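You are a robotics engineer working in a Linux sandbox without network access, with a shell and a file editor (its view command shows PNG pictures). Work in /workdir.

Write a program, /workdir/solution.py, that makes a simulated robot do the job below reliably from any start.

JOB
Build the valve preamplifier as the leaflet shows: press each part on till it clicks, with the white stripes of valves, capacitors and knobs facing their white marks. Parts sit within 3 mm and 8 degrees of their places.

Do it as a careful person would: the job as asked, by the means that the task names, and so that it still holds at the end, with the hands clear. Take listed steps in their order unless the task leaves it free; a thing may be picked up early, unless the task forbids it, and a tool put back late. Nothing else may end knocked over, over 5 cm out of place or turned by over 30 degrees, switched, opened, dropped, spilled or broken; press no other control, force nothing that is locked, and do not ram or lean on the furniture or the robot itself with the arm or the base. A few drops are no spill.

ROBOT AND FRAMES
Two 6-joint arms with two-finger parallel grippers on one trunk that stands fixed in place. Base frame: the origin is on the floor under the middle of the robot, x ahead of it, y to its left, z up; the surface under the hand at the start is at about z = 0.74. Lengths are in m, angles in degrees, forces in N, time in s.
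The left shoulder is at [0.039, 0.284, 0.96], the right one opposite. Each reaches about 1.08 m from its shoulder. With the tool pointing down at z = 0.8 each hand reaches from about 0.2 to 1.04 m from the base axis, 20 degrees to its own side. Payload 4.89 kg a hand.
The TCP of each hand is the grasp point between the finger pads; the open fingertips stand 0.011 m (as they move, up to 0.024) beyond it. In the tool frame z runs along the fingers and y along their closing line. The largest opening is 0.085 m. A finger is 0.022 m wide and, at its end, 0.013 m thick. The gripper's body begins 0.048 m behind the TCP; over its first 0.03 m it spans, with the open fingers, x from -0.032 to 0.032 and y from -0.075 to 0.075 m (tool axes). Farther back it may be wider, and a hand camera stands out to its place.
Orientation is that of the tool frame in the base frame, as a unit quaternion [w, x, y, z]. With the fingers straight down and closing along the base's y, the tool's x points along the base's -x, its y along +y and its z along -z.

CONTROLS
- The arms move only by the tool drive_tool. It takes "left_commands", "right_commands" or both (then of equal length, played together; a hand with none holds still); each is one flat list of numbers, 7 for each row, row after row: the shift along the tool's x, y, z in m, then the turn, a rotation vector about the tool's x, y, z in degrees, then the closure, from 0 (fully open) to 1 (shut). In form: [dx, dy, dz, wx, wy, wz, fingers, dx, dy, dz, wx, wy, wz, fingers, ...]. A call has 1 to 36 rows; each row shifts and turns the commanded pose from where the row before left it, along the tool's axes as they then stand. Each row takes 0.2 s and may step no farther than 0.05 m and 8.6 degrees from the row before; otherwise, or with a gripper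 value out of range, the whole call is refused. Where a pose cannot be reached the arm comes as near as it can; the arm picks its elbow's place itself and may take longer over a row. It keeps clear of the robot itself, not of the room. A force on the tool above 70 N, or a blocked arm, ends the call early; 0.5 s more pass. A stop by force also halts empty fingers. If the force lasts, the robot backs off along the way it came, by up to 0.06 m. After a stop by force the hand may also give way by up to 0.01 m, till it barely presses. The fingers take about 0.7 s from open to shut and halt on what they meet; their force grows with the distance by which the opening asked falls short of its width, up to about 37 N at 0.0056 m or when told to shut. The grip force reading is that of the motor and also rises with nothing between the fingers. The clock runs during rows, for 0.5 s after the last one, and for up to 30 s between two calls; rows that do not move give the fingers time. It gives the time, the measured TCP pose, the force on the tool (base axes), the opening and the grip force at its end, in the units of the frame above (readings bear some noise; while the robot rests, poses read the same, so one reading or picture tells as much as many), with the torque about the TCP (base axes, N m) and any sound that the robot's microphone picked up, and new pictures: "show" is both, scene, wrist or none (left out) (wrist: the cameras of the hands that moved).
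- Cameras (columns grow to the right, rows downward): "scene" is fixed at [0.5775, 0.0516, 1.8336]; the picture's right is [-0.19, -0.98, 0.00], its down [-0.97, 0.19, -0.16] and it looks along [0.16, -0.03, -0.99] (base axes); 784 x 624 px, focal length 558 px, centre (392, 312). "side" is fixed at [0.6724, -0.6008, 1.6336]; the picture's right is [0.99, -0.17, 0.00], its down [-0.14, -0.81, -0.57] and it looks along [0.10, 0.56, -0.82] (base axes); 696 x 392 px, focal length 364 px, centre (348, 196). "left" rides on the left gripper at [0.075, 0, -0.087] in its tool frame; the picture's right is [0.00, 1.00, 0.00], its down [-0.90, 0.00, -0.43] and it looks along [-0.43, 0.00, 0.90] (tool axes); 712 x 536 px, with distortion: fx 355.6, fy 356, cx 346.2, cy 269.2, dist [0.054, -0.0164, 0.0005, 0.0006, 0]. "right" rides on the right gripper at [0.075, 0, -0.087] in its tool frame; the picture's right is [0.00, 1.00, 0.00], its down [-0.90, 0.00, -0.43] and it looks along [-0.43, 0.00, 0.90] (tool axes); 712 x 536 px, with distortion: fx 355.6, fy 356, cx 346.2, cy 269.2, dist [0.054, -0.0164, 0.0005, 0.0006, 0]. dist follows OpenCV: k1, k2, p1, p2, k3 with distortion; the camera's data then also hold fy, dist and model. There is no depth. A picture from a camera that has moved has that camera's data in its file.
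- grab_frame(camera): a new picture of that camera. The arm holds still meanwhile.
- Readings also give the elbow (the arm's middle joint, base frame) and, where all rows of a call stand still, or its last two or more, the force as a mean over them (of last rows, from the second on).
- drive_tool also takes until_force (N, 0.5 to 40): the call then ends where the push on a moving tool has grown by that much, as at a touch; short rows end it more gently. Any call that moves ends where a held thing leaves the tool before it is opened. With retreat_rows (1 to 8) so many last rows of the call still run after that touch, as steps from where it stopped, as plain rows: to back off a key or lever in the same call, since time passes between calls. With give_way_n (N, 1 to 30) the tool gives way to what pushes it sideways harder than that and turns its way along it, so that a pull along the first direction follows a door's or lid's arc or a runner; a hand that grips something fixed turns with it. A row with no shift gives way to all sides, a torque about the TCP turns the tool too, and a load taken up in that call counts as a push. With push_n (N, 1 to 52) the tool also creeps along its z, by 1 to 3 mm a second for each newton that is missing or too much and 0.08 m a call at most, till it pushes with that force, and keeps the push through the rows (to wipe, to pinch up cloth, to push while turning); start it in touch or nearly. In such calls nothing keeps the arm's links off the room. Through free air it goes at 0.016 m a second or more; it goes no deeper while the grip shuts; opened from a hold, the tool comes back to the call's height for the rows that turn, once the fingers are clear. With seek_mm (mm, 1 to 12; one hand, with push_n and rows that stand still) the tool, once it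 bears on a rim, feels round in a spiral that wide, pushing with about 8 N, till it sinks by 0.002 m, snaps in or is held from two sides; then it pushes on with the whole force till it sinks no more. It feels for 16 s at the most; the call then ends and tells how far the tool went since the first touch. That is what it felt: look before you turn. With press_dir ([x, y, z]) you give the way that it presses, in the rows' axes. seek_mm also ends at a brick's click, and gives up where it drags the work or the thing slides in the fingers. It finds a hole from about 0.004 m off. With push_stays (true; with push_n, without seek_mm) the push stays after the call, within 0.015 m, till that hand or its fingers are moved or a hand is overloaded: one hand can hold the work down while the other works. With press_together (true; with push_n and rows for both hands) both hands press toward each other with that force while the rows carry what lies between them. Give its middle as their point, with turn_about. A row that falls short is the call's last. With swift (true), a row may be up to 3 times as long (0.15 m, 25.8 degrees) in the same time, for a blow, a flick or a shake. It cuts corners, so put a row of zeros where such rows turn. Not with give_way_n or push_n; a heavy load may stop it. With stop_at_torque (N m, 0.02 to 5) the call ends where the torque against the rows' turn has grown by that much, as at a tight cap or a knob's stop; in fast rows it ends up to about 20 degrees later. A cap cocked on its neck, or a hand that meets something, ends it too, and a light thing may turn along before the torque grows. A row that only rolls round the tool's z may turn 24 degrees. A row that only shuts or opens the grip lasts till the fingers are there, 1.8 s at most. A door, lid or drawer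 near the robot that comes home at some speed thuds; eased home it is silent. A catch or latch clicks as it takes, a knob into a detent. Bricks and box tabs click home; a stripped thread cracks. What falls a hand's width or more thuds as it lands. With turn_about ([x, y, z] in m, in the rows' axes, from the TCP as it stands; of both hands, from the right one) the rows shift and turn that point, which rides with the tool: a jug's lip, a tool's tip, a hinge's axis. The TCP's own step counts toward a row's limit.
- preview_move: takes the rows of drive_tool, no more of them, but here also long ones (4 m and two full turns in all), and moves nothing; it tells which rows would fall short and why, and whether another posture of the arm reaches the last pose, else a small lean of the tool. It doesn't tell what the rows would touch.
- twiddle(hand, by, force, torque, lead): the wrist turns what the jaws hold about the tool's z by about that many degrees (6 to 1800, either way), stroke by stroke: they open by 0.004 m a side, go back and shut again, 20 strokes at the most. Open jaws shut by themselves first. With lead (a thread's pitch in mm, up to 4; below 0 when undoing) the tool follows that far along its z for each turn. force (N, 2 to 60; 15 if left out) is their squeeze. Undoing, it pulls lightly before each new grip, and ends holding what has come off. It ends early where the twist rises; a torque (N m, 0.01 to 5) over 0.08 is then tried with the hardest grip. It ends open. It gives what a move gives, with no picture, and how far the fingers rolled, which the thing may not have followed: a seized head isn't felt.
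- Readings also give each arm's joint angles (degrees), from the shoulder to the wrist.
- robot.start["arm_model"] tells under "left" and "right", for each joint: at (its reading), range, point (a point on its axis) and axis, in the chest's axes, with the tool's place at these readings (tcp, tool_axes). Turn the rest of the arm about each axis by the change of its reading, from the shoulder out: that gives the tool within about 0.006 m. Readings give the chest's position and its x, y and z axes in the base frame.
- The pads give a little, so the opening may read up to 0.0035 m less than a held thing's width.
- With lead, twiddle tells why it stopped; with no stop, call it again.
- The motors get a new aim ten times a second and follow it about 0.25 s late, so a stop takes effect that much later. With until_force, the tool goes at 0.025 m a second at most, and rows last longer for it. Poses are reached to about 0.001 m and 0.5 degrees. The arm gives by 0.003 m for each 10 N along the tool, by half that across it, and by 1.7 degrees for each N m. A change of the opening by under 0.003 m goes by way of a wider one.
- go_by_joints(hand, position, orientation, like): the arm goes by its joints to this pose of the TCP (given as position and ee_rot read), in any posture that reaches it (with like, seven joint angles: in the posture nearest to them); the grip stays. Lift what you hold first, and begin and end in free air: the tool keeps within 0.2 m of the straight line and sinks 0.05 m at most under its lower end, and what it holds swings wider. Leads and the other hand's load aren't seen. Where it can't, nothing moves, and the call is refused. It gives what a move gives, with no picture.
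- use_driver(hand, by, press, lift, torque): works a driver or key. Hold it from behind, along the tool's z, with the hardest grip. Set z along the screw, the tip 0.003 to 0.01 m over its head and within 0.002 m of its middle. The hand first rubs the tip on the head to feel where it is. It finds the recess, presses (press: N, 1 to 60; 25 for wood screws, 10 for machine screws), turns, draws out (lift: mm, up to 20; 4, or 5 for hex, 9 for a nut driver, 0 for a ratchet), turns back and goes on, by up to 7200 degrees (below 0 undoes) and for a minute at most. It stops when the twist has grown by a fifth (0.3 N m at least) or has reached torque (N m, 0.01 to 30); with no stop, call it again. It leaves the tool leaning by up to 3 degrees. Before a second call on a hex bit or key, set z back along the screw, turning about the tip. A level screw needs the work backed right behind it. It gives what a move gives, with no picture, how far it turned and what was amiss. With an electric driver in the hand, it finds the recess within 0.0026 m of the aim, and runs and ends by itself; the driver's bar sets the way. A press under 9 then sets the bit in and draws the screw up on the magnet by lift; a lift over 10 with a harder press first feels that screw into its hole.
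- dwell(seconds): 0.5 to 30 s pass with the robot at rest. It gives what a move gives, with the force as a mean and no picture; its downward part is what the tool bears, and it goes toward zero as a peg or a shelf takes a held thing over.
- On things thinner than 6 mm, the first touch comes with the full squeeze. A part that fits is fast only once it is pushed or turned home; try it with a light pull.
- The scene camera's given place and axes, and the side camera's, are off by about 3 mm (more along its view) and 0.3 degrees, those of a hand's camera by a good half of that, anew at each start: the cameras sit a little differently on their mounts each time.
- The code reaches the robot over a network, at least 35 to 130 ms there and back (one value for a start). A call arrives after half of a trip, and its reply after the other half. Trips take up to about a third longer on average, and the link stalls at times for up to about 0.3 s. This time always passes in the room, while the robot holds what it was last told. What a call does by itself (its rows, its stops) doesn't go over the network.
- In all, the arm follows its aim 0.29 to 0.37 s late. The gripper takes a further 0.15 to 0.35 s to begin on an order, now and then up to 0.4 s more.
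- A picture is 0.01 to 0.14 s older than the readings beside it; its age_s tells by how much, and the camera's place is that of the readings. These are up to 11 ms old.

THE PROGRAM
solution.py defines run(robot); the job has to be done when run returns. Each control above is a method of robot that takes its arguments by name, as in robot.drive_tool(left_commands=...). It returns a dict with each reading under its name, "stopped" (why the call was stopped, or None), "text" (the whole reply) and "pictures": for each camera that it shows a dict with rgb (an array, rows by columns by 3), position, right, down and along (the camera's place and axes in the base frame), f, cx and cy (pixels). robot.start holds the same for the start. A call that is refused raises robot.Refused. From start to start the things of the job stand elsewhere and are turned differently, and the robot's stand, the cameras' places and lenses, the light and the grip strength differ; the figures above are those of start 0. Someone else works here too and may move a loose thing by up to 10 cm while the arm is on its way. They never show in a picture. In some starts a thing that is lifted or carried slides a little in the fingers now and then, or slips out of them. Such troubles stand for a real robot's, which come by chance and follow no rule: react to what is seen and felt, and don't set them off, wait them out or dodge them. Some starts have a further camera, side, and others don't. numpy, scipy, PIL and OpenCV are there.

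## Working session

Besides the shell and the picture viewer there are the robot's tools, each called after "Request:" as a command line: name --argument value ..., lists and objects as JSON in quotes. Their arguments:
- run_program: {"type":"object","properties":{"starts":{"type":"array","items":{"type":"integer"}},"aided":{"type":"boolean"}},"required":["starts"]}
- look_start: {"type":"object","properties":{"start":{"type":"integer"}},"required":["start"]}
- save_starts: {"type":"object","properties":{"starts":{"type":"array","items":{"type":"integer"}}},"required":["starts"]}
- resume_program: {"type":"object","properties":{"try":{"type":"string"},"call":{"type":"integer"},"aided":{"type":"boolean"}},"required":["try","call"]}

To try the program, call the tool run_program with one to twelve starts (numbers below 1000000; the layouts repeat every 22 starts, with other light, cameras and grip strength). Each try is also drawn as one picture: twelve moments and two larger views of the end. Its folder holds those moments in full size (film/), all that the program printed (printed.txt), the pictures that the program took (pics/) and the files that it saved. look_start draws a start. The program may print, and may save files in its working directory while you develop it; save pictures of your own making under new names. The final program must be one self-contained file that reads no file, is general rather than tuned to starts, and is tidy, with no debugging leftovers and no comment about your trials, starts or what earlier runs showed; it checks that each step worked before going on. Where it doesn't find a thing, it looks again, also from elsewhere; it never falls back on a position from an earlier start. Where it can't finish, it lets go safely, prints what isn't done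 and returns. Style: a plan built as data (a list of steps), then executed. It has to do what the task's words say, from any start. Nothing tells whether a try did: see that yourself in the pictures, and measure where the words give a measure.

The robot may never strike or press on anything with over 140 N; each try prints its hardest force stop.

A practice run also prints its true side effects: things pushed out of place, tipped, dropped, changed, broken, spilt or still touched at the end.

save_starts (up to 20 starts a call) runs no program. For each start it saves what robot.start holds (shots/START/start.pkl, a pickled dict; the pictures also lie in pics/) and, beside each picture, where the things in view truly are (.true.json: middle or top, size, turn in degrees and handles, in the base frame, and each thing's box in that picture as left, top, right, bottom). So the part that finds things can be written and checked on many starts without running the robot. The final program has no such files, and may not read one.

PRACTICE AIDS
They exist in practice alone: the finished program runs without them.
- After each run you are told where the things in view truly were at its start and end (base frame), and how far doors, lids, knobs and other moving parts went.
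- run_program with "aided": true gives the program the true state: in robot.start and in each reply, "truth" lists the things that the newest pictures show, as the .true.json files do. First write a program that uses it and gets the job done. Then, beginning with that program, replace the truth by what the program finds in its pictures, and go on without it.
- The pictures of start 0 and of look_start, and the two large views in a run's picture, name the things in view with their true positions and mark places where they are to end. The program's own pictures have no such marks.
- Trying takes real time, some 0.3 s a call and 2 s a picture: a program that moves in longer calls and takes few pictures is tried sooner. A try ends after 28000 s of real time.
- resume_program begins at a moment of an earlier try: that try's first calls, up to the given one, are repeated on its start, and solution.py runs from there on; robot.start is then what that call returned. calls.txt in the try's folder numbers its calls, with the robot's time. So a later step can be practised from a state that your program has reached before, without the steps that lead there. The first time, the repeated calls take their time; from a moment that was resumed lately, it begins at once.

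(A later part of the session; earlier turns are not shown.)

```bash
cd /workdir; cat src/s4_finders.py src/s5_bench.py
```

```text
# ------------------------------------------------------------------ finding the big things

def hull_of_largest(mask, opening):
    """The convex hull of the mask's largest patch, in pixels; None if there is none."""
    mask = cv2.morphologyEx(mask.astype(np.uint8), cv2.MORPH_OPEN, np.ones((opening, opening)))
    count, labels, stats, _ = cv2.connectedComponentsWithStats(mask)
    if count < 2 or stats[1:, cv2.CC_STAT_AREA].max() < 1500:
        return None
    largest = labels == 1 + np.argmax(stats[1:, cv2.CC_STAT_AREA])
    return cv2.convexHull(cv2.findNonZero(largest.astype(np.uint8)))[:, 0]


def table_hull(view):
    return hull_of_largest(view.likeness('wood') * view.usable > 0.5, 5)


def table_mask(view):
    mask, hull = np.zeros(view.usable.shape, np.uint8), table_hull(view)
    if hull is not None:
        cv2.fillConvexPoly(mask, hull, 1)
    return mask * view.usable


def find_furnishing(view, kind, old=None):
    """The chassis, the board or the leaflet: the rectangle of its size that best holds its colour.

    Where it was seen before and still fits there, the old sighting stands.
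    """
    likeness = view.likeness(kind.colour) * (view.usable if kind is LEAFLET else table_mask(view))
    size = int(2 * kind.half[1] * view.scale(view.on_level(view.middle, TABLE)))
    if kind is LEAFLET:
        likeness = cv2.morphologyEx(likeness, cv2.MORPH_CLOSE, np.ones((5, 5)))
        for contour in cv2.findContours((likeness > 0.5).astype(np.uint8), cv2.RETR_EXTERNAL, cv2.CHAIN_APPROX_SIMPLE)[0]:
            cv2.fillPoly(likeness, [contour], 1.0)
    peak = cv2.minMaxLoc(cv2.blur(likeness, (size, size), borderType=cv2.BORDER_CONSTANT))[3]
    lean = LEAFLET_LEAN if kind is LEAFLET else 0.0
    stance = pose_at(kind.half[1] * np.sin(np.radians(lean)) * Z, turn(X, lean))
    grid = square_grid(kind.half[0] + 0.016, 0.008).reshape(-1, 2)
    over = (np.abs(grid) - kind.half).max(axis=1)
    is_used = (over < 0.016) & ((over > -0.024) | (np.arange(len(grid)) % 3 == 0))
    face, is_inner = apply(stance, np.c_[grid, np.full(len(grid), kind.height)][is_used]), over[is_used] < 0.0
    score, place, yaw = 0.0, view.on_level(np.array(peak), TABLE + face[:, 2].mean()) - face[:, 2].mean() * Z, -90.0
    for step, spread, count in ((0.024, 36.0 if lean else 90.0, 19), (0.009, 9.0, 7), (0.003, 3.0, 7)):
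        places, tries = place + np.pad(square_grid(3.5 * step, step).reshape(-1, 2), ((0, 0), (0, 1))), []
        for angle in yaw + np.linspace(-spread, spread, count):
            points = face @ turn(Z, angle).T + places[:, None]
            seen, values = view.sees(points), sample(likeness, view.project(points))
            inner, border = ((values * seen)[:, part].sum(axis=1) / (seen[:, part].sum(axis=1) + 10)
                             for part in (is_inner, ~is_inner))
            best = np.argmax(inner - 0.5 * border)
            tries.append(((inner - 0.5 * border)[best], places[best], angle))
        score, place, yaw = max(tries, key=lambda item: item[0])
    if score < 0.3:
        return old
    fits = [snap_to_edges(view, kind, pose_at(place, turn(Z, yaw + flip)) @ stance, LEVEL_FREEDOM)
            for flip in ((0.0,) if lean else (0.0, 180.0))]
    if old:
        score, pose = min(fits, key=lambda fit: difference(fit[1], old.pose)[1])
        if difference(pose, old.pose)[0] < 0.012 or snap_to_edges(view, kind, old.pose, 0.3 * LEVEL_FREEDOM)[0] > score - 0.05:
            return old
        fits = [(score, pose)]
    elif kind is CHASSIS:
        back_row = [[x, BACK_ROW + y, SOCKET_TOP] for x in np.arange(-0.135, 0.135, 0.004) for y in (-0.008, 0.008)]
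        fits = [(-sample(likeness, view.project(apply(pose, back_row))).mean(), pose) for _, pose in fits]
    return Thing(kind, max(fits, key=lambda fit: fit[0])[1], length(place - view.eye))


# ------------------------------------------------------------------ the chassis's print and holes

def landmarks():
    """Rows of: place on the chassis, sign of its contrast, half its window, least and greatest area."""
    dot, hole, mark = (-1.0, 0.0045, 1.5e-6, 9e-6), (-1.0, 0.0042, 4e-6, 20e-6), (1.0, 0.009, 30e-6, 60e-6)
    rows = []
    for step in PLAN:
        seat = np.array(step.seat)
        if step.kind is VALVE:
            rows.append((seat[0], 0.0226, DECK + 0.0003, *mark))
            rows += [(*(seat + [x, y, 0.0]), *hole) for x, y in ((0.007, 0), (-0.007, 0), (0, 0.0055), (0, -0.0085))]
        elif step.kind in (RED_KNOB, BLACK_KNOB):
            rows.append((seat[0], -0.0314, DECK + 0.0003, *mark))
            rows += [(*(seat + 0.021 * radial(BACK + 27.0 * n))[:2], DECK, *dot) for n in range(-5, 6) if n]
    return np.array(rows)


LANDMARKS = landmarks()


def landmarks_in_sight(view, pose, solids):
    points = apply(pose, LANDMARKS[:, :3])
    rims = points[:, None] + 0.7 * LANDMARKS[:, 4, None, None] * radial([0.0, 90.0, 180.0, 270.0]) + 0.001 * Z
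    way = view.eye - points
    return np.all(view.sees(rims, solids), axis=1) & (way[:, 2] / length(way) ** 2 * view.focal[0] > 700.0)


def align_landmarks(view, pose, solids, reach):
    """The chassis's pose within a reach at which most landmarks fall on spots of their kind."""
    chosen = LANDMARKS[landmarks_in_sight(view, pose, solids)]
    if len(chosen) < 5:
        return pose
    logs, middle = np.log(view.rgb.mean(axis=2) + 10.0), apply(pose, chosen[:, :3]).mean(axis=0)
    blur = 0.001 * view.scale(middle)
    spots = np.clip(cv2.GaussianBlur(logs, (0, 0), blur) - cv2.GaussianBlur(logs, (0, 0), 3 * blur), -0.08, 0.08)
    shifts = np.pad(square_grid(reach, 0.001).reshape(-1, 2), ((0, 0), (0, 1)))
    best = -np.inf, pose
    for yaw in np.linspace(-1.0, 1.0, 7) * reach / 0.35:
        turned = twisted(pose, np.r_[np.zeros(5), yaw], middle)
        scores = sample(spots, view.project(apply(turned, chosen[:, :3]) + shifts[:, None])) @ chosen[:, 3]
        if scores.max() > best[0]:
            best = scores.max(), shifted(turned, shifts[scores.argmax()])
    return best[1]


def spot_landmarks(view, pose, solids):
    """Landmarks found near where the pose puts them: their places on the chassis and in the picture."""
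    step, grey, places, pixels = 0.0002, view.rgb.mean(axis=2), [], []
    for *place, sign, reach, least, most in LANDMARKS[landmarks_in_sight(view, pose, solids)]:
        grid = view.project(apply(pose, place + np.pad(square_grid(reach, step), ((0, 0), (0, 0), (0, 1)))))
        patch = sample(grey, grid)
        contrast = sign * (patch - np.median(patch))
        if contrast.max() < 10.0:
            continue
        _, labels, stats, _ = cv2.connectedComponentsWithStats((contrast > 0.5 * contrast.max()).astype(np.uint8))
        spot = labels == 1 + np.argmax(stats[1:, cv2.CC_STAT_AREA])
        if least < spot.sum() * step ** 2 < most and spot.sum() == spot[1:-1, 1:-1].sum():
            places.append(place)
            pixels.append(grid[spot].mean(axis=0))
    return np.reshape(places, (-1, 3)), np.reshape(pixels, (-1, 2))


def fit_chassis(views, pose, solids, mount=None, reach=0.004):
    """The chassis's pose from its landmarks in a hand camera's views, and that camera's mount.

    Without a mount given, it is worked out too. The pose is None where too few landmarks fit.
    """
    is_free, mount = mount is None, np.zeros(6) if mount is None else mount
    guesses = [align_landmarks(view, pose, solids, reach) for view in views]
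    pose = guesses[0]
    for _ in range(2):
        spots = [spot_landmarks(view, guess, solids) for view, guess in zip(views, guesses)]
        if min(len(places) for places, _ in spots) < 5:
            return None, mount

        def moved(values):
            return spun(shifted(pose, [0.001 * values[0], 0.001 * values[1], 0.0]), 0.5 * values[2])

        def misses(values):
            for view in views:
                view.remount(0.001 * values[3:] if is_free else mount)
            return np.concatenate([(view.project(apply(moved(values), places)) - pixels).ravel()
                                   for view, (places, pixels) in zip(views, spots)] + [0.1 * values])

        values = least_squares(misses, np.r_[np.zeros(3), 1000 * mount][:9 if is_free else 3],
                               loss='soft_l1', f_scale=0.3).x
        errors = length(misses(values)[:-len(values)].reshape(-1, 2))
        pose, mount = moved(values), 0.001 * values[3:] if is_free else mount
        guesses = [pose] * len(views)
    expected = sum(landmarks_in_sight(view, pose, solids).sum() for view in views)
    return (pose if np.sum(errors < 1.0) >= max(5, 0.4 * expected) else None), mount


# ------------------------------------------------------------------ finding the parts

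def resting_poses(kind, place):
    """The ways in which a part may rest with its middle over a point of a level surface, and how unlikely each is."""
    yaws = np.arange(0.0, 180.0, 15.0)
    standing = [0.0] if kind.is_round else yaws
    poses = [(pose_at(place + kind.pins * Z, turn(Z, yaw)), 0.0) for yaw in standing if kind is not CAPACITOR]
    if kind.pins and kind is not VALVE:
        poses += [(pose_at(place + kind.height * Z, turn(Z, yaw) @ DOWNWARD), 0.12) for yaw in standing]
    for roll, yaw in itertools.product((0,) if kind.is_round else (0, 1), np.r_[yaws, yaws + 180.0] if kind is VALVE else yaws):
        rotation = turn(Z, yaw) @ turn(Y, 90.0) @ turn(Z, 90.0 * roll)
        poses.append((pose_at(place + kind.half[roll] * Z - rotation[:, 2] * kind.height / 2, rotation),
                      0.0 if kind is CAPACITOR else 0.1))
    return poses


def holes_of(board):
    return [apply(board.pose, [x, y, BOARD.height]) for x, y, _ in BOARD_HOLES] if board else []


def guesses_at(view, kind, pixel, slabs):
    """Poses of a part that would show at this pixel, on the table or on a slab, and how unlikely each is."""
    guesses = []
    for slab in (None, *slabs):
        for pose, penalty in resting_poses(kind, (TABLE + (slab.kind.height if slab else 0.0)) * Z):
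            middle = apply(pose, [0.0, 0.0, kind.height / 2])
            place = view.on_level(pixel, middle[2])
            under = [other for other in slabs if other.is_under(place)]
            if under == ([slab] if slab else []) and place[0] < 1.25:
                guesses.append((shifted(pose, place - middle), penalty + (0.05 if slab else 0.0)))
    return guesses


def seeds_of(view, kind, free):
    """Middles of those patches of a part's colour that are about its size."""
    likeness = np.maximum(view.likeness(kind.colour), (kind is BLACK_KNOB) * view.likeness(kind.second_colour))
    patches = (likeness * free > 0.5).astype(np.uint8)
    gap = 2 * int(0.004 * view.scale(view.on_level(view.middle, TABLE))) + 1
    patches = cv2.morphologyEx(patches, cv2.MORPH_CLOSE, cv2.getStructuringElement(cv2.MORPH_ELLIPSE, (gap, gap)))
    count, labels, stats, middles = cv2.connectedComponentsWithStats(patches)
    seeds = []
    for index in range(1, count):
        left, top, width, height, area = stats[index]
        scale = view.scale(view.on_level(middles[index], TABLE + kind.height / 2))
        share = area / (2 * kind.half[0] * max(kind.height, 2 * kind.half[0]) * scale ** 2)
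        is_cut = min(left, top, *(view.size - [left + width, top + height])) == 0
        if 0.06 < share < (1.5 if is_cut else 5.0):
            pixels = np.argwhere(labels == index)[:, ::-1].astype(np.float32)
            seeds.append(middles[index])
            if share > 1.0:
                way = np.linalg.svd(pixels - middles[index], full_matrices=False)[2][0]
                along = (pixels - middles[index]) @ way
                seeds += [pixels[along * side > 0.25 * along.std()].mean(axis=0) for side in (-1, 1)]
    return seeds


def evenness(view, kind, pose):
    """How plain the middle of a part looks, from 0 to 1: a knob is plain, a valve's glass glitters."""
    centre = apply(pose, [0.0, 0.0, kind.height - (VALVE_GLASS if kind is VALVE else 0.0)])
    disc = square_grid(1.0, 0.125).reshape(-1, 2)
    pixels = view.project(centre) + disc[length(disc) < 1.0] * 0.0105 * view.scale(centre)
    logs = np.log(sample(view.rgb, pixels).mean(axis=1) + 15.0)
    return ramp(-np.median(np.abs(logs - np.median(logs))), -0.16, -0.07)


def settle(view, kind, pose, solids):
    """Fits a pose that is nearly right; tells how well the part then matches."""
    score, pose = snap_to_edges(view, kind, pose, LEVEL_FREEDOM, solids)
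    if kind.colour == 'dark' and pose[2, 2] > 0.98:
        score -= 0.25 * abs(evenness(view, kind, pose) - (kind is BLACK_KNOB))
    return score, pose


def find_parts(view, kind, free, slabs, solids, odds):
    """Parts of one kind where the picture is free, in poses no more unlikely than 'odds': (match, kind, pose)."""
    groups = [(guesses_at(view, kind, pixel, slabs), 1.1 * kind.half[0]) for pixel in seeds_of(view, kind, free)]
    for slab in slabs:
        for hole in holes_of(slab) if slab.kind is BOARD and kind.pins else ():
            if sample(free, view.project(hole + kind.height / 2 * Z)) > 0.5 and view.sees(hole[None])[0]:
                yaws = [0.0] if kind.is_round else np.arange(0.0, 180.0, 15.0)
                groups.append(([(pose_at(hole, turn(Z, yaw)), 0.0) for yaw in yaws], 0.008))
    found = []
    for guesses, reach in groups:
        tries = [(*search(view, kind, pose, reach, solids), penalty) for pose, penalty in guesses if penalty <= odds]
        for score, pose, penalty in sorted(tries, key=lambda item: item[2] - item[0])[:2]:
            if score > 0.35:
                score, pose = settle(view, kind, pose, solids)
                hidden = 1.0 - Outline(view, kind, pose, solids).share
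                found.append((score - penalty - 0.5 * max(hidden - 0.15, 0.0), kind, pose))
    return found
# ------------------------------------------------------------------ what is known of the table

NEW, FOUND, LOST = 0.62, 0.52, 0.42      # the matches at which a part is believed, confirmed and given up


class Bench:
    """The things on the table, as last seen."""

    def __init__(self):
        self.chassis = self.board = self.leaflet = self.table = self.overview = None
        self.loose, self.done, self.phantoms = [], [], []
        self.held = None

    def seat(self, step):
        return self.chassis.pose @ pose_at(step.seat, turn(Z, step.faces))

    def slabs(self):
        return [slab for slab in (self.chassis, self.board) if slab]

    def solids(self, *without):
        mounted = [Thing(step.kind, self.seat(step)) for step in self.done]
        things = [*self.slabs(), self.leaflet, *mounted, *self.loose]
        return solids_of(thing for thing in things if thing and thing not in without)

    def loose_of(self, kind):
        return [part for part in self.loose if part.kind is kind]

    def missing(self, kind):
        known = [*self.loose, *self.done, *([self.held] if self.held else [])]
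        return sum(step.kind is kind for step in PLAN) - sum(item.kind is kind for item in known)

    def find_furnishings(self, view):
        """Finds the table, the chassis, the board and the leaflet."""
        self.overview, hull = view, table_hull(view)
        if self.table is None and hull is not None:
            self.table = view.on_level(hull, TABLE)[:, :2].astype(np.float32)
        self.chassis = find_furnishing(view, CHASSIS, self.chassis)
        self.board = find_furnishing(view, BOARD, self.board)
        self.leaflet = find_furnishing(view, LEAFLET, self.leaflet)

    def observe(self, view, is_thorough=False):
        """Brings the loose parts up to date from a view, and looks there for those that are missing.

        A thorough look also considers parts that have fallen over.
        """
        self.revisit_board(view)
        free = table_mask(view)
        shown = [self.revisit(view, part) for part in sorted(self.loose, key=lambda part: length(part.centre - view.eye))]
        if any(self.missing(kind) > 0 for kind in KINDS):
            for solid in self.solids(self.board, *self.loose) + solids_of(filter(None, shown)) + view.screens:
                view.blot(free, solid.skin(0.02), 0.002 * view.scale(solid.centre))
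            for odds in (0.0, 1.0)[:1 + is_thorough]:
                self.discover(view, free, odds)

    def revisit_board(self, view):
        board = self.board
        if board and length(board.centre - view.eye) < min(1.25 * board.seen_from, 0.40):
            solids = self.solids(board)
            if Outline(view, BOARD, board.pose, solids).share > 0.5:
                pose = search(view, BOARD, board.pose, 0.010, solids)[1]
                score, pose = snap_to_edges(view, BOARD, pose, LEVEL_FREEDOM, solids, (6.0, 4.0, 3.0, 2.0, 1.5))
                if score > FOUND:
                    board.pose, board.seen_from = pose, length(board.centre - view.eye)

    def revisit(self, view, part):
        """Checks a part against a view; gives it as that view shows it, or None if it is gone."""
        kind, distance, solids = part.kind, length(part.centre - view.eye), self.solids(part, self.board)
        share = Outline(view, kind, part.pose, solids).share
        is_overview = view.eye[2] > TABLE + 0.7
        if share < 0.55 or (distance > 0.38 and not is_overview):
            return part
        spread = part.spread + view.spread(part.centre) + 0.001 ** 2 * np.eye(2)
        is_vague = max(distance, part.seen_from) > 0.5 and not (kind.is_round and part.is_upright)
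        tries = [search(view, kind, twisted(part.pose, np.r_[np.zeros(5), np.radians(yaw)], part.centre), 0.012, solids, spread)
                 for yaw in ((-12.0, -6.0, 0.0, 6.0, 12.0) if is_vague else (0.0,))]
        score, pose = settle(view, kind, max(tries, key=lambda item: item[0])[1], solids)
        if distance < CLOSE and (score < FOUND or not part.is_upright):
            free_score, free_pose = snap_to_edges(view, kind, pose, FULL_FREEDOM, solids, (8, 6, 4, 3, 2, 2, 1.5))
            if free_score > max(score + 0.08, 0.75) and not Thing(kind, free_pose).is_upright:
                score, pose = free_score, free_pose
        if score < LOST and share > 0.8:
            self.loose.remove(part)
            if part.seen_from > 0.5 and not is_overview:
                self.phantoms.append(part)
            return None
        shown = Thing(kind, pose, distance, view.spread(part.centre) / share ** 4)
        if score > FOUND and not is_overview:
            if strangeness(shown.centre - part.centre, spread) > 4.0 and share > 0.8:
                part.forget()
            blend(part, shown)
            if distance < CLOSE:
                read_marks(view, part, pose, solids)
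        return shown

    def discover(self, view, free, odds):
        for colour in dict.fromkeys(kind.colour for kind in KINDS):
            kinds = [kind for kind in KINDS if kind.colour == colour]
            if all(self.missing(kind) <= 0 for kind in kinds):
                continue
            solids = self.solids(self.board)
            found = [fit for kind in kinds for fit in find_parts(view, kind, free, self.slabs(), solids, odds)]
            for score, kind, pose in sorted(found, key=lambda fit: -fit[0]):
                part = Thing(kind, pose)
                part.seen_from, part.spread = length(part.centre - view.eye), view.spread(part.centre)
                if score > NEW and sample(free, view.project(part.centre)) > 0.5 and self.has_room_for(part):
                    self.loose.append(part)
                    view.blot(free, part.solids()[0].skin(0.01), 0.002 * view.scale(part.centre))
                    if part.seen_from < CLOSE:
                        read_marks(view, part, pose, solids)

    def has_room_for(self, part):
        """Whether a newly seen part can be real. A close look outvotes a far one."""
        axis = apply(part.pose, np.linspace(0.25, 0.75, 3)[:, None] * part.kind.height * Z)
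        if any(solid.distance(axis).min() < 0.4 * min(part.kind.half[0], 0.015) for solid in self.solids()):
            return False
        if part.seen_from > 0.5 and any(old.kind is part.kind and length(old.centre - part.centre) < 0.01 for old in self.phantoms):
            return False
        if self.missing(part.kind) <= 0:
            rivals = [other for other in self.loose if other.kind is part.kind and other.seen_from > 0.5]
            if part.seen_from > CLOSE or not rivals:
                return False
            self.loose = [other for other in self.loose if other not in rivals]
        return True


def blend(part, shown):
    """Moves a part toward where a view shows it, as far as that view is the surer."""
    gain = part.spread @ np.linalg.inv(part.spread + shown.spread)
    centre = part.centre + np.r_[gain @ (shown.centre - part.centre)[:2], 0.0]
    if shown.seen_from < 1.25 * part.seen_from:
        part.pose, centre[2] = shown.pose, shown.centre[2]
    part.pose = shifted(part.pose, centre - part.centre)
    part.spread = part.spread - gain @ part.spread + 0.0005 ** 2 * np.eye(2)
    part.seen_from = min(part.seen_from, shown.seen_from)


def read_marks(view, part, pose, solids):
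    """Turns a part's frame so that it agrees with the end and the stripe that the view shows at this pose."""
    kind = part.kind
    if not part.knows_top:
        verdict = end_verdict(view, kind, pose, solids)
        if verdict is False:
            part.pose, pose = (frame @ pose_at(kind.height * Z, DOWNWARD) for frame in (part.pose, pose))
        part.knows_top = verdict is not None
    angle, blank = stripe_angle(view, kind, pose, solids) if kind.is_marked else (0.0, [])
    part.blank_sides += blank
    if angle is not None:
        part.pose, part.knows_face = spun(part.pose, angle), True
        part.knows_top |= kind in (RED_KNOB, BLACK_KNOB)
```

```bash
cd /workdir; cat src/s6_planner.py src/s7_arm.py
```

```text
# ------------------------------------------------------------------ choosing grips and routes

HOVER = 0.10          # the hand comes down on a place from this high, and leaves it so
SLACK = 0.009         # the fingers open by this much more than a part is wide
REGRIP = 3.0          # the cost of setting a part down on the way


@dataclass(frozen=True)
class Grip:
    tool: np.ndarray       # the tool's pose in the part's frame
    width: float


@dataclass(frozen=True)
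class Leg:
    """One carry: from where a part is to its seat, or to a resting place on the way there."""
    part: Thing
    hand: str
    grip: Grip
    goal: np.ndarray
    is_last: bool
    cost: float


def side_grips(kind):
    """Grips across a part, with the pads flat on its sides: (tool pose in its frame, width, cost)."""
    azimuths = range(0, 360, 15 if kind.is_round else 90)
    for (height, depth, cost), azimuth, tilt in itertools.product(kind.grips, azimuths, range(-135, 136, 15)):
        width, rotation = 2 * kind.half[azimuth % 180 == 0], turn(Z, azimuth) @ DOWNWARD @ turn(Y, tilt)
        yield (pose_at(height * Z + (depth - fingertip(width)) * rotation[:, 2], rotation), width,
               cost + 0.5 * min(abs(tilt) / 45.0, 2.0) ** 2)


def end_grips(kind):
    """Grips on both ends of a lying part, for one that has no room at its sides."""
    width = kind.height + kind.pins
    for (depth, cost), lean, flip, aside in itertools.product(((0.008, 4.0), (0.005, 4.5), (0.002, 6.0)),
                                                              np.arange(-60.0, 61.0, 5.0), (1, -1), (-0.003, 0.0, 0.003)):
        rotation = np.stack([cross(flip * Z, radial(lean)), flip * Z, radial(lean)], axis=1)
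        offset = rotation @ [aside, 0.0, depth - fingertip(width)]
        yield pose_at((kind.height - width / 2) * Z + offset, rotation), width, cost + 200.0 * abs(aside)


@lru_cache(maxsize=None)
def grips_of(kind):
    """All grips that leave the part clear of the gripper's links, as arrays of tool poses, widths and costs."""
    body, grips = Solid(np.eye(4), kind.half, 0.0, kind.height, kind.is_round), []
    for tool, width, cost in itertools.chain(side_grips(kind), end_grips(kind) if kind is CAPACITOR else ()):
        centres, radii = hand_balls(round(width, 3), round(fingertip(width), 4))
        behind = centres[:, 2] < fingertip(width) - 0.040
        if np.min(body.distance(apply(tool, centres[behind])) - radii[behind]) > 0.0005:
            grips.append((tool, width, cost))
    return tuple(np.array(column) for column in zip(*grips))


def access_costs(hand, tools, width, solids, own):
    """What it costs to come down to each tool pose with open fingers; infinite where the hand cannot."""
    costs = np.full(len(tools), np.inf)
    lifts = np.array([0.0, HOVER, 0.02, 0.05])
    alive = np.nonzero(tools[:, 2, 2] < -0.15)[0]
    for lift in lifts[:2]:
        alive = alive[within_limits(inverse_kinematics(hand, shifted(tools[alive], lift * Z)))]
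    costs[alive] = 0.0
    for lift in lifts:
        if not len(alive):
            break
        poses = shifted(tools[alive], lift * Z)
        joints = inverse_kinematics(hand, poses)
        centres, radii = robot_balls(hand, poses, joints, width + SLACK, fingertip(width))
        is_pad = radii == 0.0
        gaps = np.minimum(clearance(centres[:, is_pad], radii[is_pad], solids, 0.008),
                          clearance(centres[:, ~is_pad], radii[~is_pad], solids + own_body(hand), 0.011) - 0.003)
        cost = 3.0 * (1.0 - gaps / 0.008) ** 2 + 0.04 * np.maximum(30.0 - joints[:, 2], 0.0) + 0.002 * np.abs(joints[:, 5])
        cost[(gaps < 0.0015) | (clearance(centres, radii, own, 0.001) < 0.001)] = np.inf
        costs[alive] = np.maximum(costs[alive], cost)
        alive = alive[np.isfinite(cost)]
    return costs


def grip_costs(kind, poses, solids):
    """The cost of each grip of each hand on a part at each of these poses, which differ only in yaw."""
    grips, widths, _ = grips_of(kind)
    costs = np.full((len(poses), len(SIDES), len(grips)), np.inf)
    own = Thing(kind, poses[0]).solids() if len(poses) == 1 or (kind.is_round and poses[0][2, 2] > 0.98) else ()
    for width in np.unique(widths):
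        chosen = widths == width
        tools = (np.array(poses)[:, None] @ grips[chosen]).reshape(-1, 4, 4)
        keys = np.round(tools[:, :3].reshape(-1, 12), 4) @ np.sqrt(np.arange(2.0, 14.0)) ** np.pi
        _, firsts, copies = np.unique(keys, return_index=True, return_inverse=True)
        for index, hand in enumerate(SIDES):
            costs[:, index, chosen] = access_costs(hand, tools[firsts], width, solids, own)[copies].reshape(len(poses), -1)
    return costs.reshape(len(poses), -1)


def level_spin(part):
    """The spin that makes a lying round part's y level, so that one of its grips is level too."""
    return bearing(-part.pose[2, :3]) if part.kind.is_round and abs(part.pose[2, 2]) < 0.98 else 0.0


def pick_costs(part, solids):
    return grip_costs(part.kind, [spun(part.pose, level_spin(part))], solids)[0] + np.tile(grips_of(part.kind)[2], len(SIDES))


def free_spots(bench, solids, count=8):
    """Roomy places on the bare table, well apart and away from its edge."""
    grid = np.array([(x, y, TABLE) for x in np.arange(0.62, 0.92, 0.02) for y in np.arange(-0.56, 0.57, 0.02)])
    inside = np.array([cv2.pointPolygonTest(bench.table, (x, y), True) for x, y, _ in grid])
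    discs = bench.overview.project(grid[:, None] + np.vstack([0.045 * RING[::6], 0.02 * RING[::12]]))
    is_bare = (np.all(sample(bench.overview.likeness('green'), discs) < 0.5, axis=1)
               & np.all((discs > 0) & (discs < bench.overview.size), axis=(1, 2)))
    room = np.min([solid.distance(grid + 0.01 * Z) for solid in solids], axis=0)
    merit = np.minimum(room, 0.085) - 0.25 * (grid[:, 0] - 0.62) - 0.04 * np.abs(grid[:, 1])
    merit[(inside < 0.06) | ~is_bare | (room < 0.045)] = -np.inf
    spots = []
    while len(spots) < count and np.isfinite(merit.max()):
        spots.append(grid[merit.argmax()])
        merit[length(grid - spots[-1]) < 0.11] = -np.inf
    return spots


def resting_places(bench, part, solids):
    """Groups of poses in which a part can be set down; those of a group differ only in yaw."""
    kind, yaws = part.kind, turn(Z, np.arange(0.0, 360.0, 15.0))
    spots = free_spots(bench, solids)
    if kind is CAPACITOR:
        feet = [hole for hole, (_, _, radius) in zip(holes_of(bench.board), BOARD_HOLES)
                if radius < kind.half[0] - 0.001 and all(solid.distance(hole + 0.026 * Z) > 0.02 for solid in solids)]
    else:
        feet = [spot + kind.pins * Z for spot in spots]
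    groups = [pose_at(foot, yaws) for foot in feet]
    if not part.is_upright:
        lying = yaws @ turn(Y, 90.0)
        groups += [pose_at(spot + kind.half[0] * Z - lying[:, :, 2] * kind.height / 2, lying) for spot in spots]
    return groups


def plan_leg(bench, part, step, bound=np.inf, is_early=False):
    """The first carry of the cheapest route to the step's seat; None if there is none under the bound.

    A part that is moved early only goes to a place where the finished build would leave it in reach.
    """
    kind, spin, solids = part.kind, level_spin(part), bench.solids(part)
    grips, widths, own_costs = grips_of(kind)
    own_costs, start = np.tile(own_costs, len(SIDES)), pick_costs(part, solids)
    if start.min() >= bound:
        return None
    seats = spun(bench.seat(step), [spin] if kind.is_marked else np.arange(0.0, 360.0, 15.0 if kind.is_round else 180.0))
    seat_costs = grip_costs(kind, seats, solids)
    finish = seat_costs.min(axis=0)
    direct = finish if (part.knows_face or not kind.is_marked) and not is_early else np.full(len(start), np.inf)
    via, places, rests = np.full(len(start), np.inf), np.zeros((0, 4, 4)), np.zeros((0, len(start)))
    ideal = start.min() + REGRIP + np.min(own_costs + finish)
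    if is_early:
        solids = solids + part.solids() + solids_of(Thing(later.kind, bench.seat(later)) for later in PLAN)
    for group in resting_places(bench, part, solids) if ideal < min(bound, np.min(start + direct)) else ():
        places, rests = np.concatenate([places, group]), np.vstack([rests, grip_costs(kind, group, solids)])
        extra = REGRIP + 2.0 * (places[:, 2, 2] < 0.9)
        if kind.is_marked and not part.knows_face:
            extra = extra + 0.7 * (1.0 + places[:, 0, 0])
        for _ in range(3):
            totals = rests + (extra + np.min(rests + own_costs + np.minimum(finish, via), axis=1))[:, None]
            via = totals.min(axis=0)
        if np.min(start + via) < ideal + 1.5 + 0.01 * len(places):
            break
    costs = start + np.minimum(direct, via)
    best = np.argmin(costs)
    if costs[best] >= bound:
        return None
    hand, index = divmod(best, len(grips))
    is_last = direct[best] <= via[best]
    goal = seats[seat_costs[:, best].argmin()] if is_last else places[totals[:, best].argmin()]
    grip = Grip(spun(np.eye(4), spin) @ grips[index], widths[index])
    return Leg(part, list(SIDES)[hand], grip, spun(goal, -spin), is_last, costs[best])


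def best_leg(bench, parts, step):
    best = None
    for part in sorted(parts, key=lambda part: (not part.is_upright, part.setbacks)):
        leg = plan_leg(bench, part, step, best.cost + 2.0 * (best.part.setbacks - part.setbacks) if best else np.inf)
        best = leg or best
    return best


def early_leg(bench, part):
    step = next(step for step in PLAN if step.kind is part.kind and step not in bench.done)
    return plan_leg(bench, part, step, is_early=True)


def shut_in_by(bench, step, chosen):
    """The loose parts that would be much harder to grip with this step done."""
    newcomer = Thing(step.kind, bench.seat(step))
    for part in bench.loose:
        if part is not chosen and length(part.centre - newcomer.centre) < 0.25:
            solids = bench.solids(part, chosen)
            if pick_costs(part, solids + newcomer.solids()).min() > max(pick_costs(part, solids).min() + 1.5, 3.5):
                yield part


def in_the_way_of(bench, part):
    """The loose parts round one that cannot be gripped, the nearest first."""
    others = [other for other in bench.loose if other is not part and length(other.centre - part.centre) < 0.16]
    if not np.isfinite(pick_costs(part, bench.solids(part, *others)).min()):
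        return []
    return sorted(others, key=lambda other: (pick_costs(part, bench.solids(part, other)).min(),
                                             length(other.centre - part.centre)))


def choose_leg(bench, parts, step):
    """The next carry for a step: one of these parts, or first a part that is or would be in the way."""
    leg = best_leg(bench, parts, step)
    if leg is None:
        others = (other for part in parts for other in in_the_way_of(bench, part))
    else:
        others = shut_in_by(bench, step, leg.part) if leg.is_last else ()
    leg = next(filter(None, (early_leg(bench, other) for other in others)), leg)
    if leg is None:
        raise Setback(f'no grip brings a {step.kind.name} to its seat')
    return leg


# ------------------------------------------------------------------ choosing where to look from

LOOK_TURNS = np.array([turn(Z, yaw) @ DOWNWARD @ turn(Y, tilt) @ turn(X, lean) for yaw in range(0, 360, 20)
                       for tilt in range(-75, 31, 15) for lean in (-25, 0, 25)])
LOW_AIR = Solid(pose_at([1.0, 0.0, TABLE]), (0.45, 1.0), 0.0, 0.07)      # where an unknown thing might stand


def look_poses(hand, target, distances, solids):
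    """Tool poses from which the hand's camera looks at a point: poses, joint angles and the camera's places."""
    tools = np.concatenate([pose_at(target - LOOK_TURNS @ (CAMERA_SEAT + distance * CAMERA_AXIS), LOOK_TURNS)
                            for distance in distances])
    joints = inverse_kinematics(hand, tools)
    usable = within_limits(joints) & (joints[:, 2] > 20.0) & (tools[:, 2, :3] @ CAMERA_AXIS < -0.45)
    if usable.any():
        balls = robot_balls(hand, tools[usable], joints[usable], FULL_OPENING)
        usable[usable] = clearance(*balls, [*solids, *own_body(hand), LOW_AIR]) > 0.02
    tools = tools[usable]
    return tools, joints[usable], tools[:, :3, 3] + tools[:, :3, :3] @ CAMERA_SEAT


def open_questions(part):
    """Points of a part, with their normals, whose sight would tell what is still unknown about it."""
    kind, points, normals = part.kind, [], []
    if not part.knows_top and kind not in (VALVE, SHIELD):
        points += [kind.height * Z, 0.0 * Z] * 6
        normals += [Z, -Z] * 6
    if not part.knows_face and kind.is_marked:
        if kind in (RED_KNOB, BLACK_KNOB) or (kind is CAPACITOR and part.is_upright):
            sides, height = [Z], kind.height
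        else:
            sides, height = unseen_sides(part), 0.011 if kind is VALVE else 0.03
        points += [height * Z + side * [*kind.half, 0.0] for side in sides]
        normals += list(sides)
    points, normals = np.reshape(points, (-1, 3)), np.reshape(normals, (-1, 3))
    return apply(part.pose, points + 0.001 * normals), normals @ part.pose[:3, :3].T


def unseen_sides(part):
    """Directions round a part, in its frame, from which it has not yet been searched for its stripe."""
    sides = RING[::2]
    if not part.blank_sides:
        return sides
    return sides[(sides @ part.pose[:3, :3].T @ np.transpose(part.blank_sides)).max(axis=1) < np.cos(np.radians(4.0))]


def plan_look(bench, part, postures):
    """The hand and tool pose that best show a part and what is unknown about it; None if none would help."""
    solids = bench.solids(part)
    near = [solid for solid in solids if solid.distance(part.centre) < 0.12]
    points, normals = open_questions(part)
    skin = part.solids()[0].skin(0.03)
    best = None
    for hand, (posture, is_active) in postures.items():
        tools, joints, eyes = look_poses(hand, part.centre, (0.17, 0.21, 0.25), solids + part.solids())
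        ways = unit(eyes[:, None] - points)
        telling = ramp(np.sum(ways * normals, axis=-1), 0.3, 0.6)
        effort = (np.abs(joints - posture).max(axis=1) / 150.0 + 0.6 * (not is_active)
                  + 10.0 * length(eyes - part.centre) + 1.5 * (1.0 - unit(eyes - part.centre)[:, 2]))
        for eye in part.looks:
            effort += 5.0 * ramp(-angle_between(eyes - part.centre, eye - part.centre), -35.0, -10.0)
        gains = 10.0 * telling.sum(axis=1) / max(telling.shape[1], 1)
        for index in np.argsort(effort - gains)[:120]:
            if best and gains[index] - effort[index] < best[0]:
                break
            hidden = np.zeros(len(points) + len(skin), bool)
            for solid in near:
                hidden |= solid.hides(eyes[index], np.vstack([points, skin + 0.002 * Z]))
            gain = 10.0 * (telling[index] @ ~hidden[:len(points)]) / max(len(points), 1)
            merit = gain - effort[index] - 6.0 * hidden[len(points):].mean()
            if (gain > 0.5 or part.seen_from > CLOSE) and (best is None or merit > best[0]):
                best = merit, hand, tools[index], eyes[index]
    return best and best[1:]


# ------------------------------------------------------------------ paths through free air

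def smoothstep(value):
    value = np.clip(value, 0.0, 1.0)
    return value * value * (3.0 - 2.0 * value)


def plan_path(hand, start, goal, width, solids, load=None):
    """Tool poses from one pose to another, by the joints, raised or drawn in where things are in the way."""
    first, last = inverse_kinematics(hand, start), inverse_kinematics(hand, goal)
    share, best, solids = np.linspace(0.0, 1.0, 61)[:, None], None, solids + own_body(hand)
    for rise, draw in ((0, 0), (3, 0), (6, 0), (10, 0), (5, 15), (15, 0), (10, 30), (20, 20)):
        delay = 0.12 if rise else 0.0
        detour = np.array([0.0, -rise - 0.55 * draw, draw, -rise + 0.45 * draw, 0.0, 0.0])
        joints = (first + (last - first) * smoothstep((share - delay) / (1.0 - 2.0 * delay))
                  + detour * smoothstep(np.minimum(share, 1.0 - share) / 0.3))
        tools = forward_kinematics(hand, joints)[0]
        centres, radii = robot_balls(hand, tools, joints, width)
        if load is not None:
            centres = np.concatenate([centres, load @ np.swapaxes(tools[:, :3, :3], 1, 2) + tools[:, None, :3, 3]], axis=1)
            radii = np.concatenate([radii, np.zeros(len(load))])
        gaps = clearance(centres, radii, [*solids, LOW_AIR])
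        shortfall = min(0.02, gaps[0] - 0.002, gaps[-1] - 0.002) - gaps.min()
        if best is None or shortfall < best[0]:
            best = shortfall, joints, clearance(centres, radii, solids)[1:].min() - min(gaps[0], 0.002)
        if shortfall <= 0.0:
            break
    if best[2] < 0.0:
        raise Setback('there is no free way for the arm')
    return best[1]
# ------------------------------------------------------------------ driving an arm

STRIDE, SWIVEL, MOST_ROWS = 0.046, 8.0, 36       # the most that a row shifts and turns, and rows to a call
TOUCH = 4.0                                      # the force at which a guarded move ends


def paced(effort):
    """Shares of a way, one for each row, that begin and end gently; 'effort' is its length in full rows."""
    count = int(np.ceil(effort)) + 2
    speeds = np.minimum(np.minimum(np.arange(count) + 1, count - np.arange(count)), 3)
    return np.cumsum(speeds) / speeds.sum()


def between(start, goal, shares):
    """Poses on the straight way from one pose to another."""
    twist = Rotation.from_matrix(start[:3, :3].T @ goal[:3, :3]).as_rotvec()
    return pose_at(start[:3, 3] + shares[:, None] * (goal[:3, 3] - start[:3, 3]),
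                   start[:3, :3] @ Rotation.from_rotvec(shares[:, None] * twist).as_matrix())


def effort_of(start, goal):
    return np.max(np.array(difference(start, goal)) / (STRIDE, SWIVEL))


class Arm:
    """One arm with its gripper and its camera."""

    def __init__(self, robot, hand):
        self.robot, self.hand = robot, hand
        self.mount = self.wood = None          # what is known of its camera
        self.leg = self.load = None            # the carry that it is on, and the part's pose in the tool's frame
        self.has_clicked = False
        self.read(robot.start)
        self.opening = self.width

    def read(self, reply):
        w, x, y, z = reply[f'{self.hand}_ee_rot']
        self.pose = pose_at(reply[f'{self.hand}_position'], Rotation.from_quat([x, y, z, w]).as_matrix())
        self.joints = np.delete(reply[f'{self.hand}_joint angles'], 2)
        self.width, self.force = reply[f'{self.hand}_width'], np.array(reply[f'{self.hand}_contact_force'])
        self.has_clicked |= any(sound in str(reply.get('heard')) for sound in ('snap', 'click'))

    @property
    def is_parked(self):
        return difference(self.pose, parking(self.hand))[0] < 0.02

    def follow(self, poses, **options):
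        """Drives the tool through the poses, a row to each; tells whether it went all the way."""
        steps = inverse(np.array([self.pose, *poses[:-1]])) @ poses
        closure = np.clip(1.0 - self.opening / FULL_OPENING, 0.0, 1.0)
        rows = np.c_[steps[:, :3, 3], Rotation.from_matrix(steps[:, :3, :3]).as_rotvec(degrees=True), np.full(len(steps), closure)]
        for first in range(0, len(rows), MOST_ROWS):
            reply = self.robot.drive_tool(**{f'{self.hand}_commands': rows[first:first + MOST_ROWS].ravel().tolist()}, **options)
            self.read(reply)
            if reply['stopped']:
                return False
        return True

    def glide(self, goal, **options):
        """Moves the tool straight to a pose; tells whether it went all the way."""
        return self.follow(between(self.pose, goal, paced(effort_of(self.pose, goal))), **options)

    def feel_down(self, goal):
        """Moves slowly to a pose, or till the tool touches something; tells how far above the pose it ends."""
        count = int(np.ceil(max(2.0 * effort_of(self.pose, goal), 1.0)))
        self.follow(between(self.pose, goal, np.arange(1, count + 1) / count), until_force=TOUCH)
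        return self.pose[2, 3] - goal[2, 3]

    def come_down(self, goal):
        """Feels its way down to a pose from right above it."""
        above = shifted(goal, (self.pose[2, 3] - goal[2, 3]) * Z)
        if np.any(np.array(difference(self.pose, above)) > (0.0025, 3.0)):
            self.glide(above)
        return self.feel_down(goal)

    def rise(self):
        self.glide(shifted(self.pose, HOVER * Z))

    def settle(self, goal):
        """Takes out what is left of a move's error."""
        for _ in range(3):
            if np.all(np.array(difference(self.pose, goal)) < (0.0009, 0.6)):
                break
            self.follow([goal])

    def travel(self, goal, solids):
        """Moves through free air, round the solids."""
        load = self.leg and np.vstack([solid.skin(0.02) for solid in Thing(self.leg.part.kind, self.load).solids()])
        path = plan_path(self.hand, self.pose, goal, max(self.width, self.opening), solids, load)
        tools = forward_kinematics(self.hand, path)[0]
        efforts = np.cumsum([0.0] + [effort_of(*pair) + 1e-6 for pair in zip(tools, tools[1:])])
        joints = np.stack([np.interp(paced(efforts[-1]) * efforts[-1], efforts, column) for column in path.T], axis=1)
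        has_arrived = self.follow([*forward_kinematics(self.hand, joints)[0], goal])
        if not has_arrived or np.any(np.array(difference(self.pose, goal)) > (0.008, 3.0)):
            raise Setback(f'the {self.hand} arm was stopped on its way')

    def set_opening(self, opening):
        self.opening = opening
        self.follow([self.pose])

    def is_closed_on(self, grip):
        return -0.0045 < self.width - grip.width < 0.003

    def push_home(self, force):
        """Presses straight down; where the part bears on a rim, the hand feels round for the hole."""
        self.follow([self.pose], push_n=force, seek_mm=5.0, press_dir=(-self.pose[2, :3]).tolist())

    def look(self):
        picture = self.robot.grab_frame(camera=self.hand)['pictures'][self.hand]
        wood, share = wood_colour(picture['rgb'])
        if share > 0.1 or self.wood is None:
            self.wood = wood
        view = View(picture, np.zeros(6) if self.mount is None else self.mount, self.wood)
        view.screens = gripper_solids(self.pose, self.width)
        return view
```

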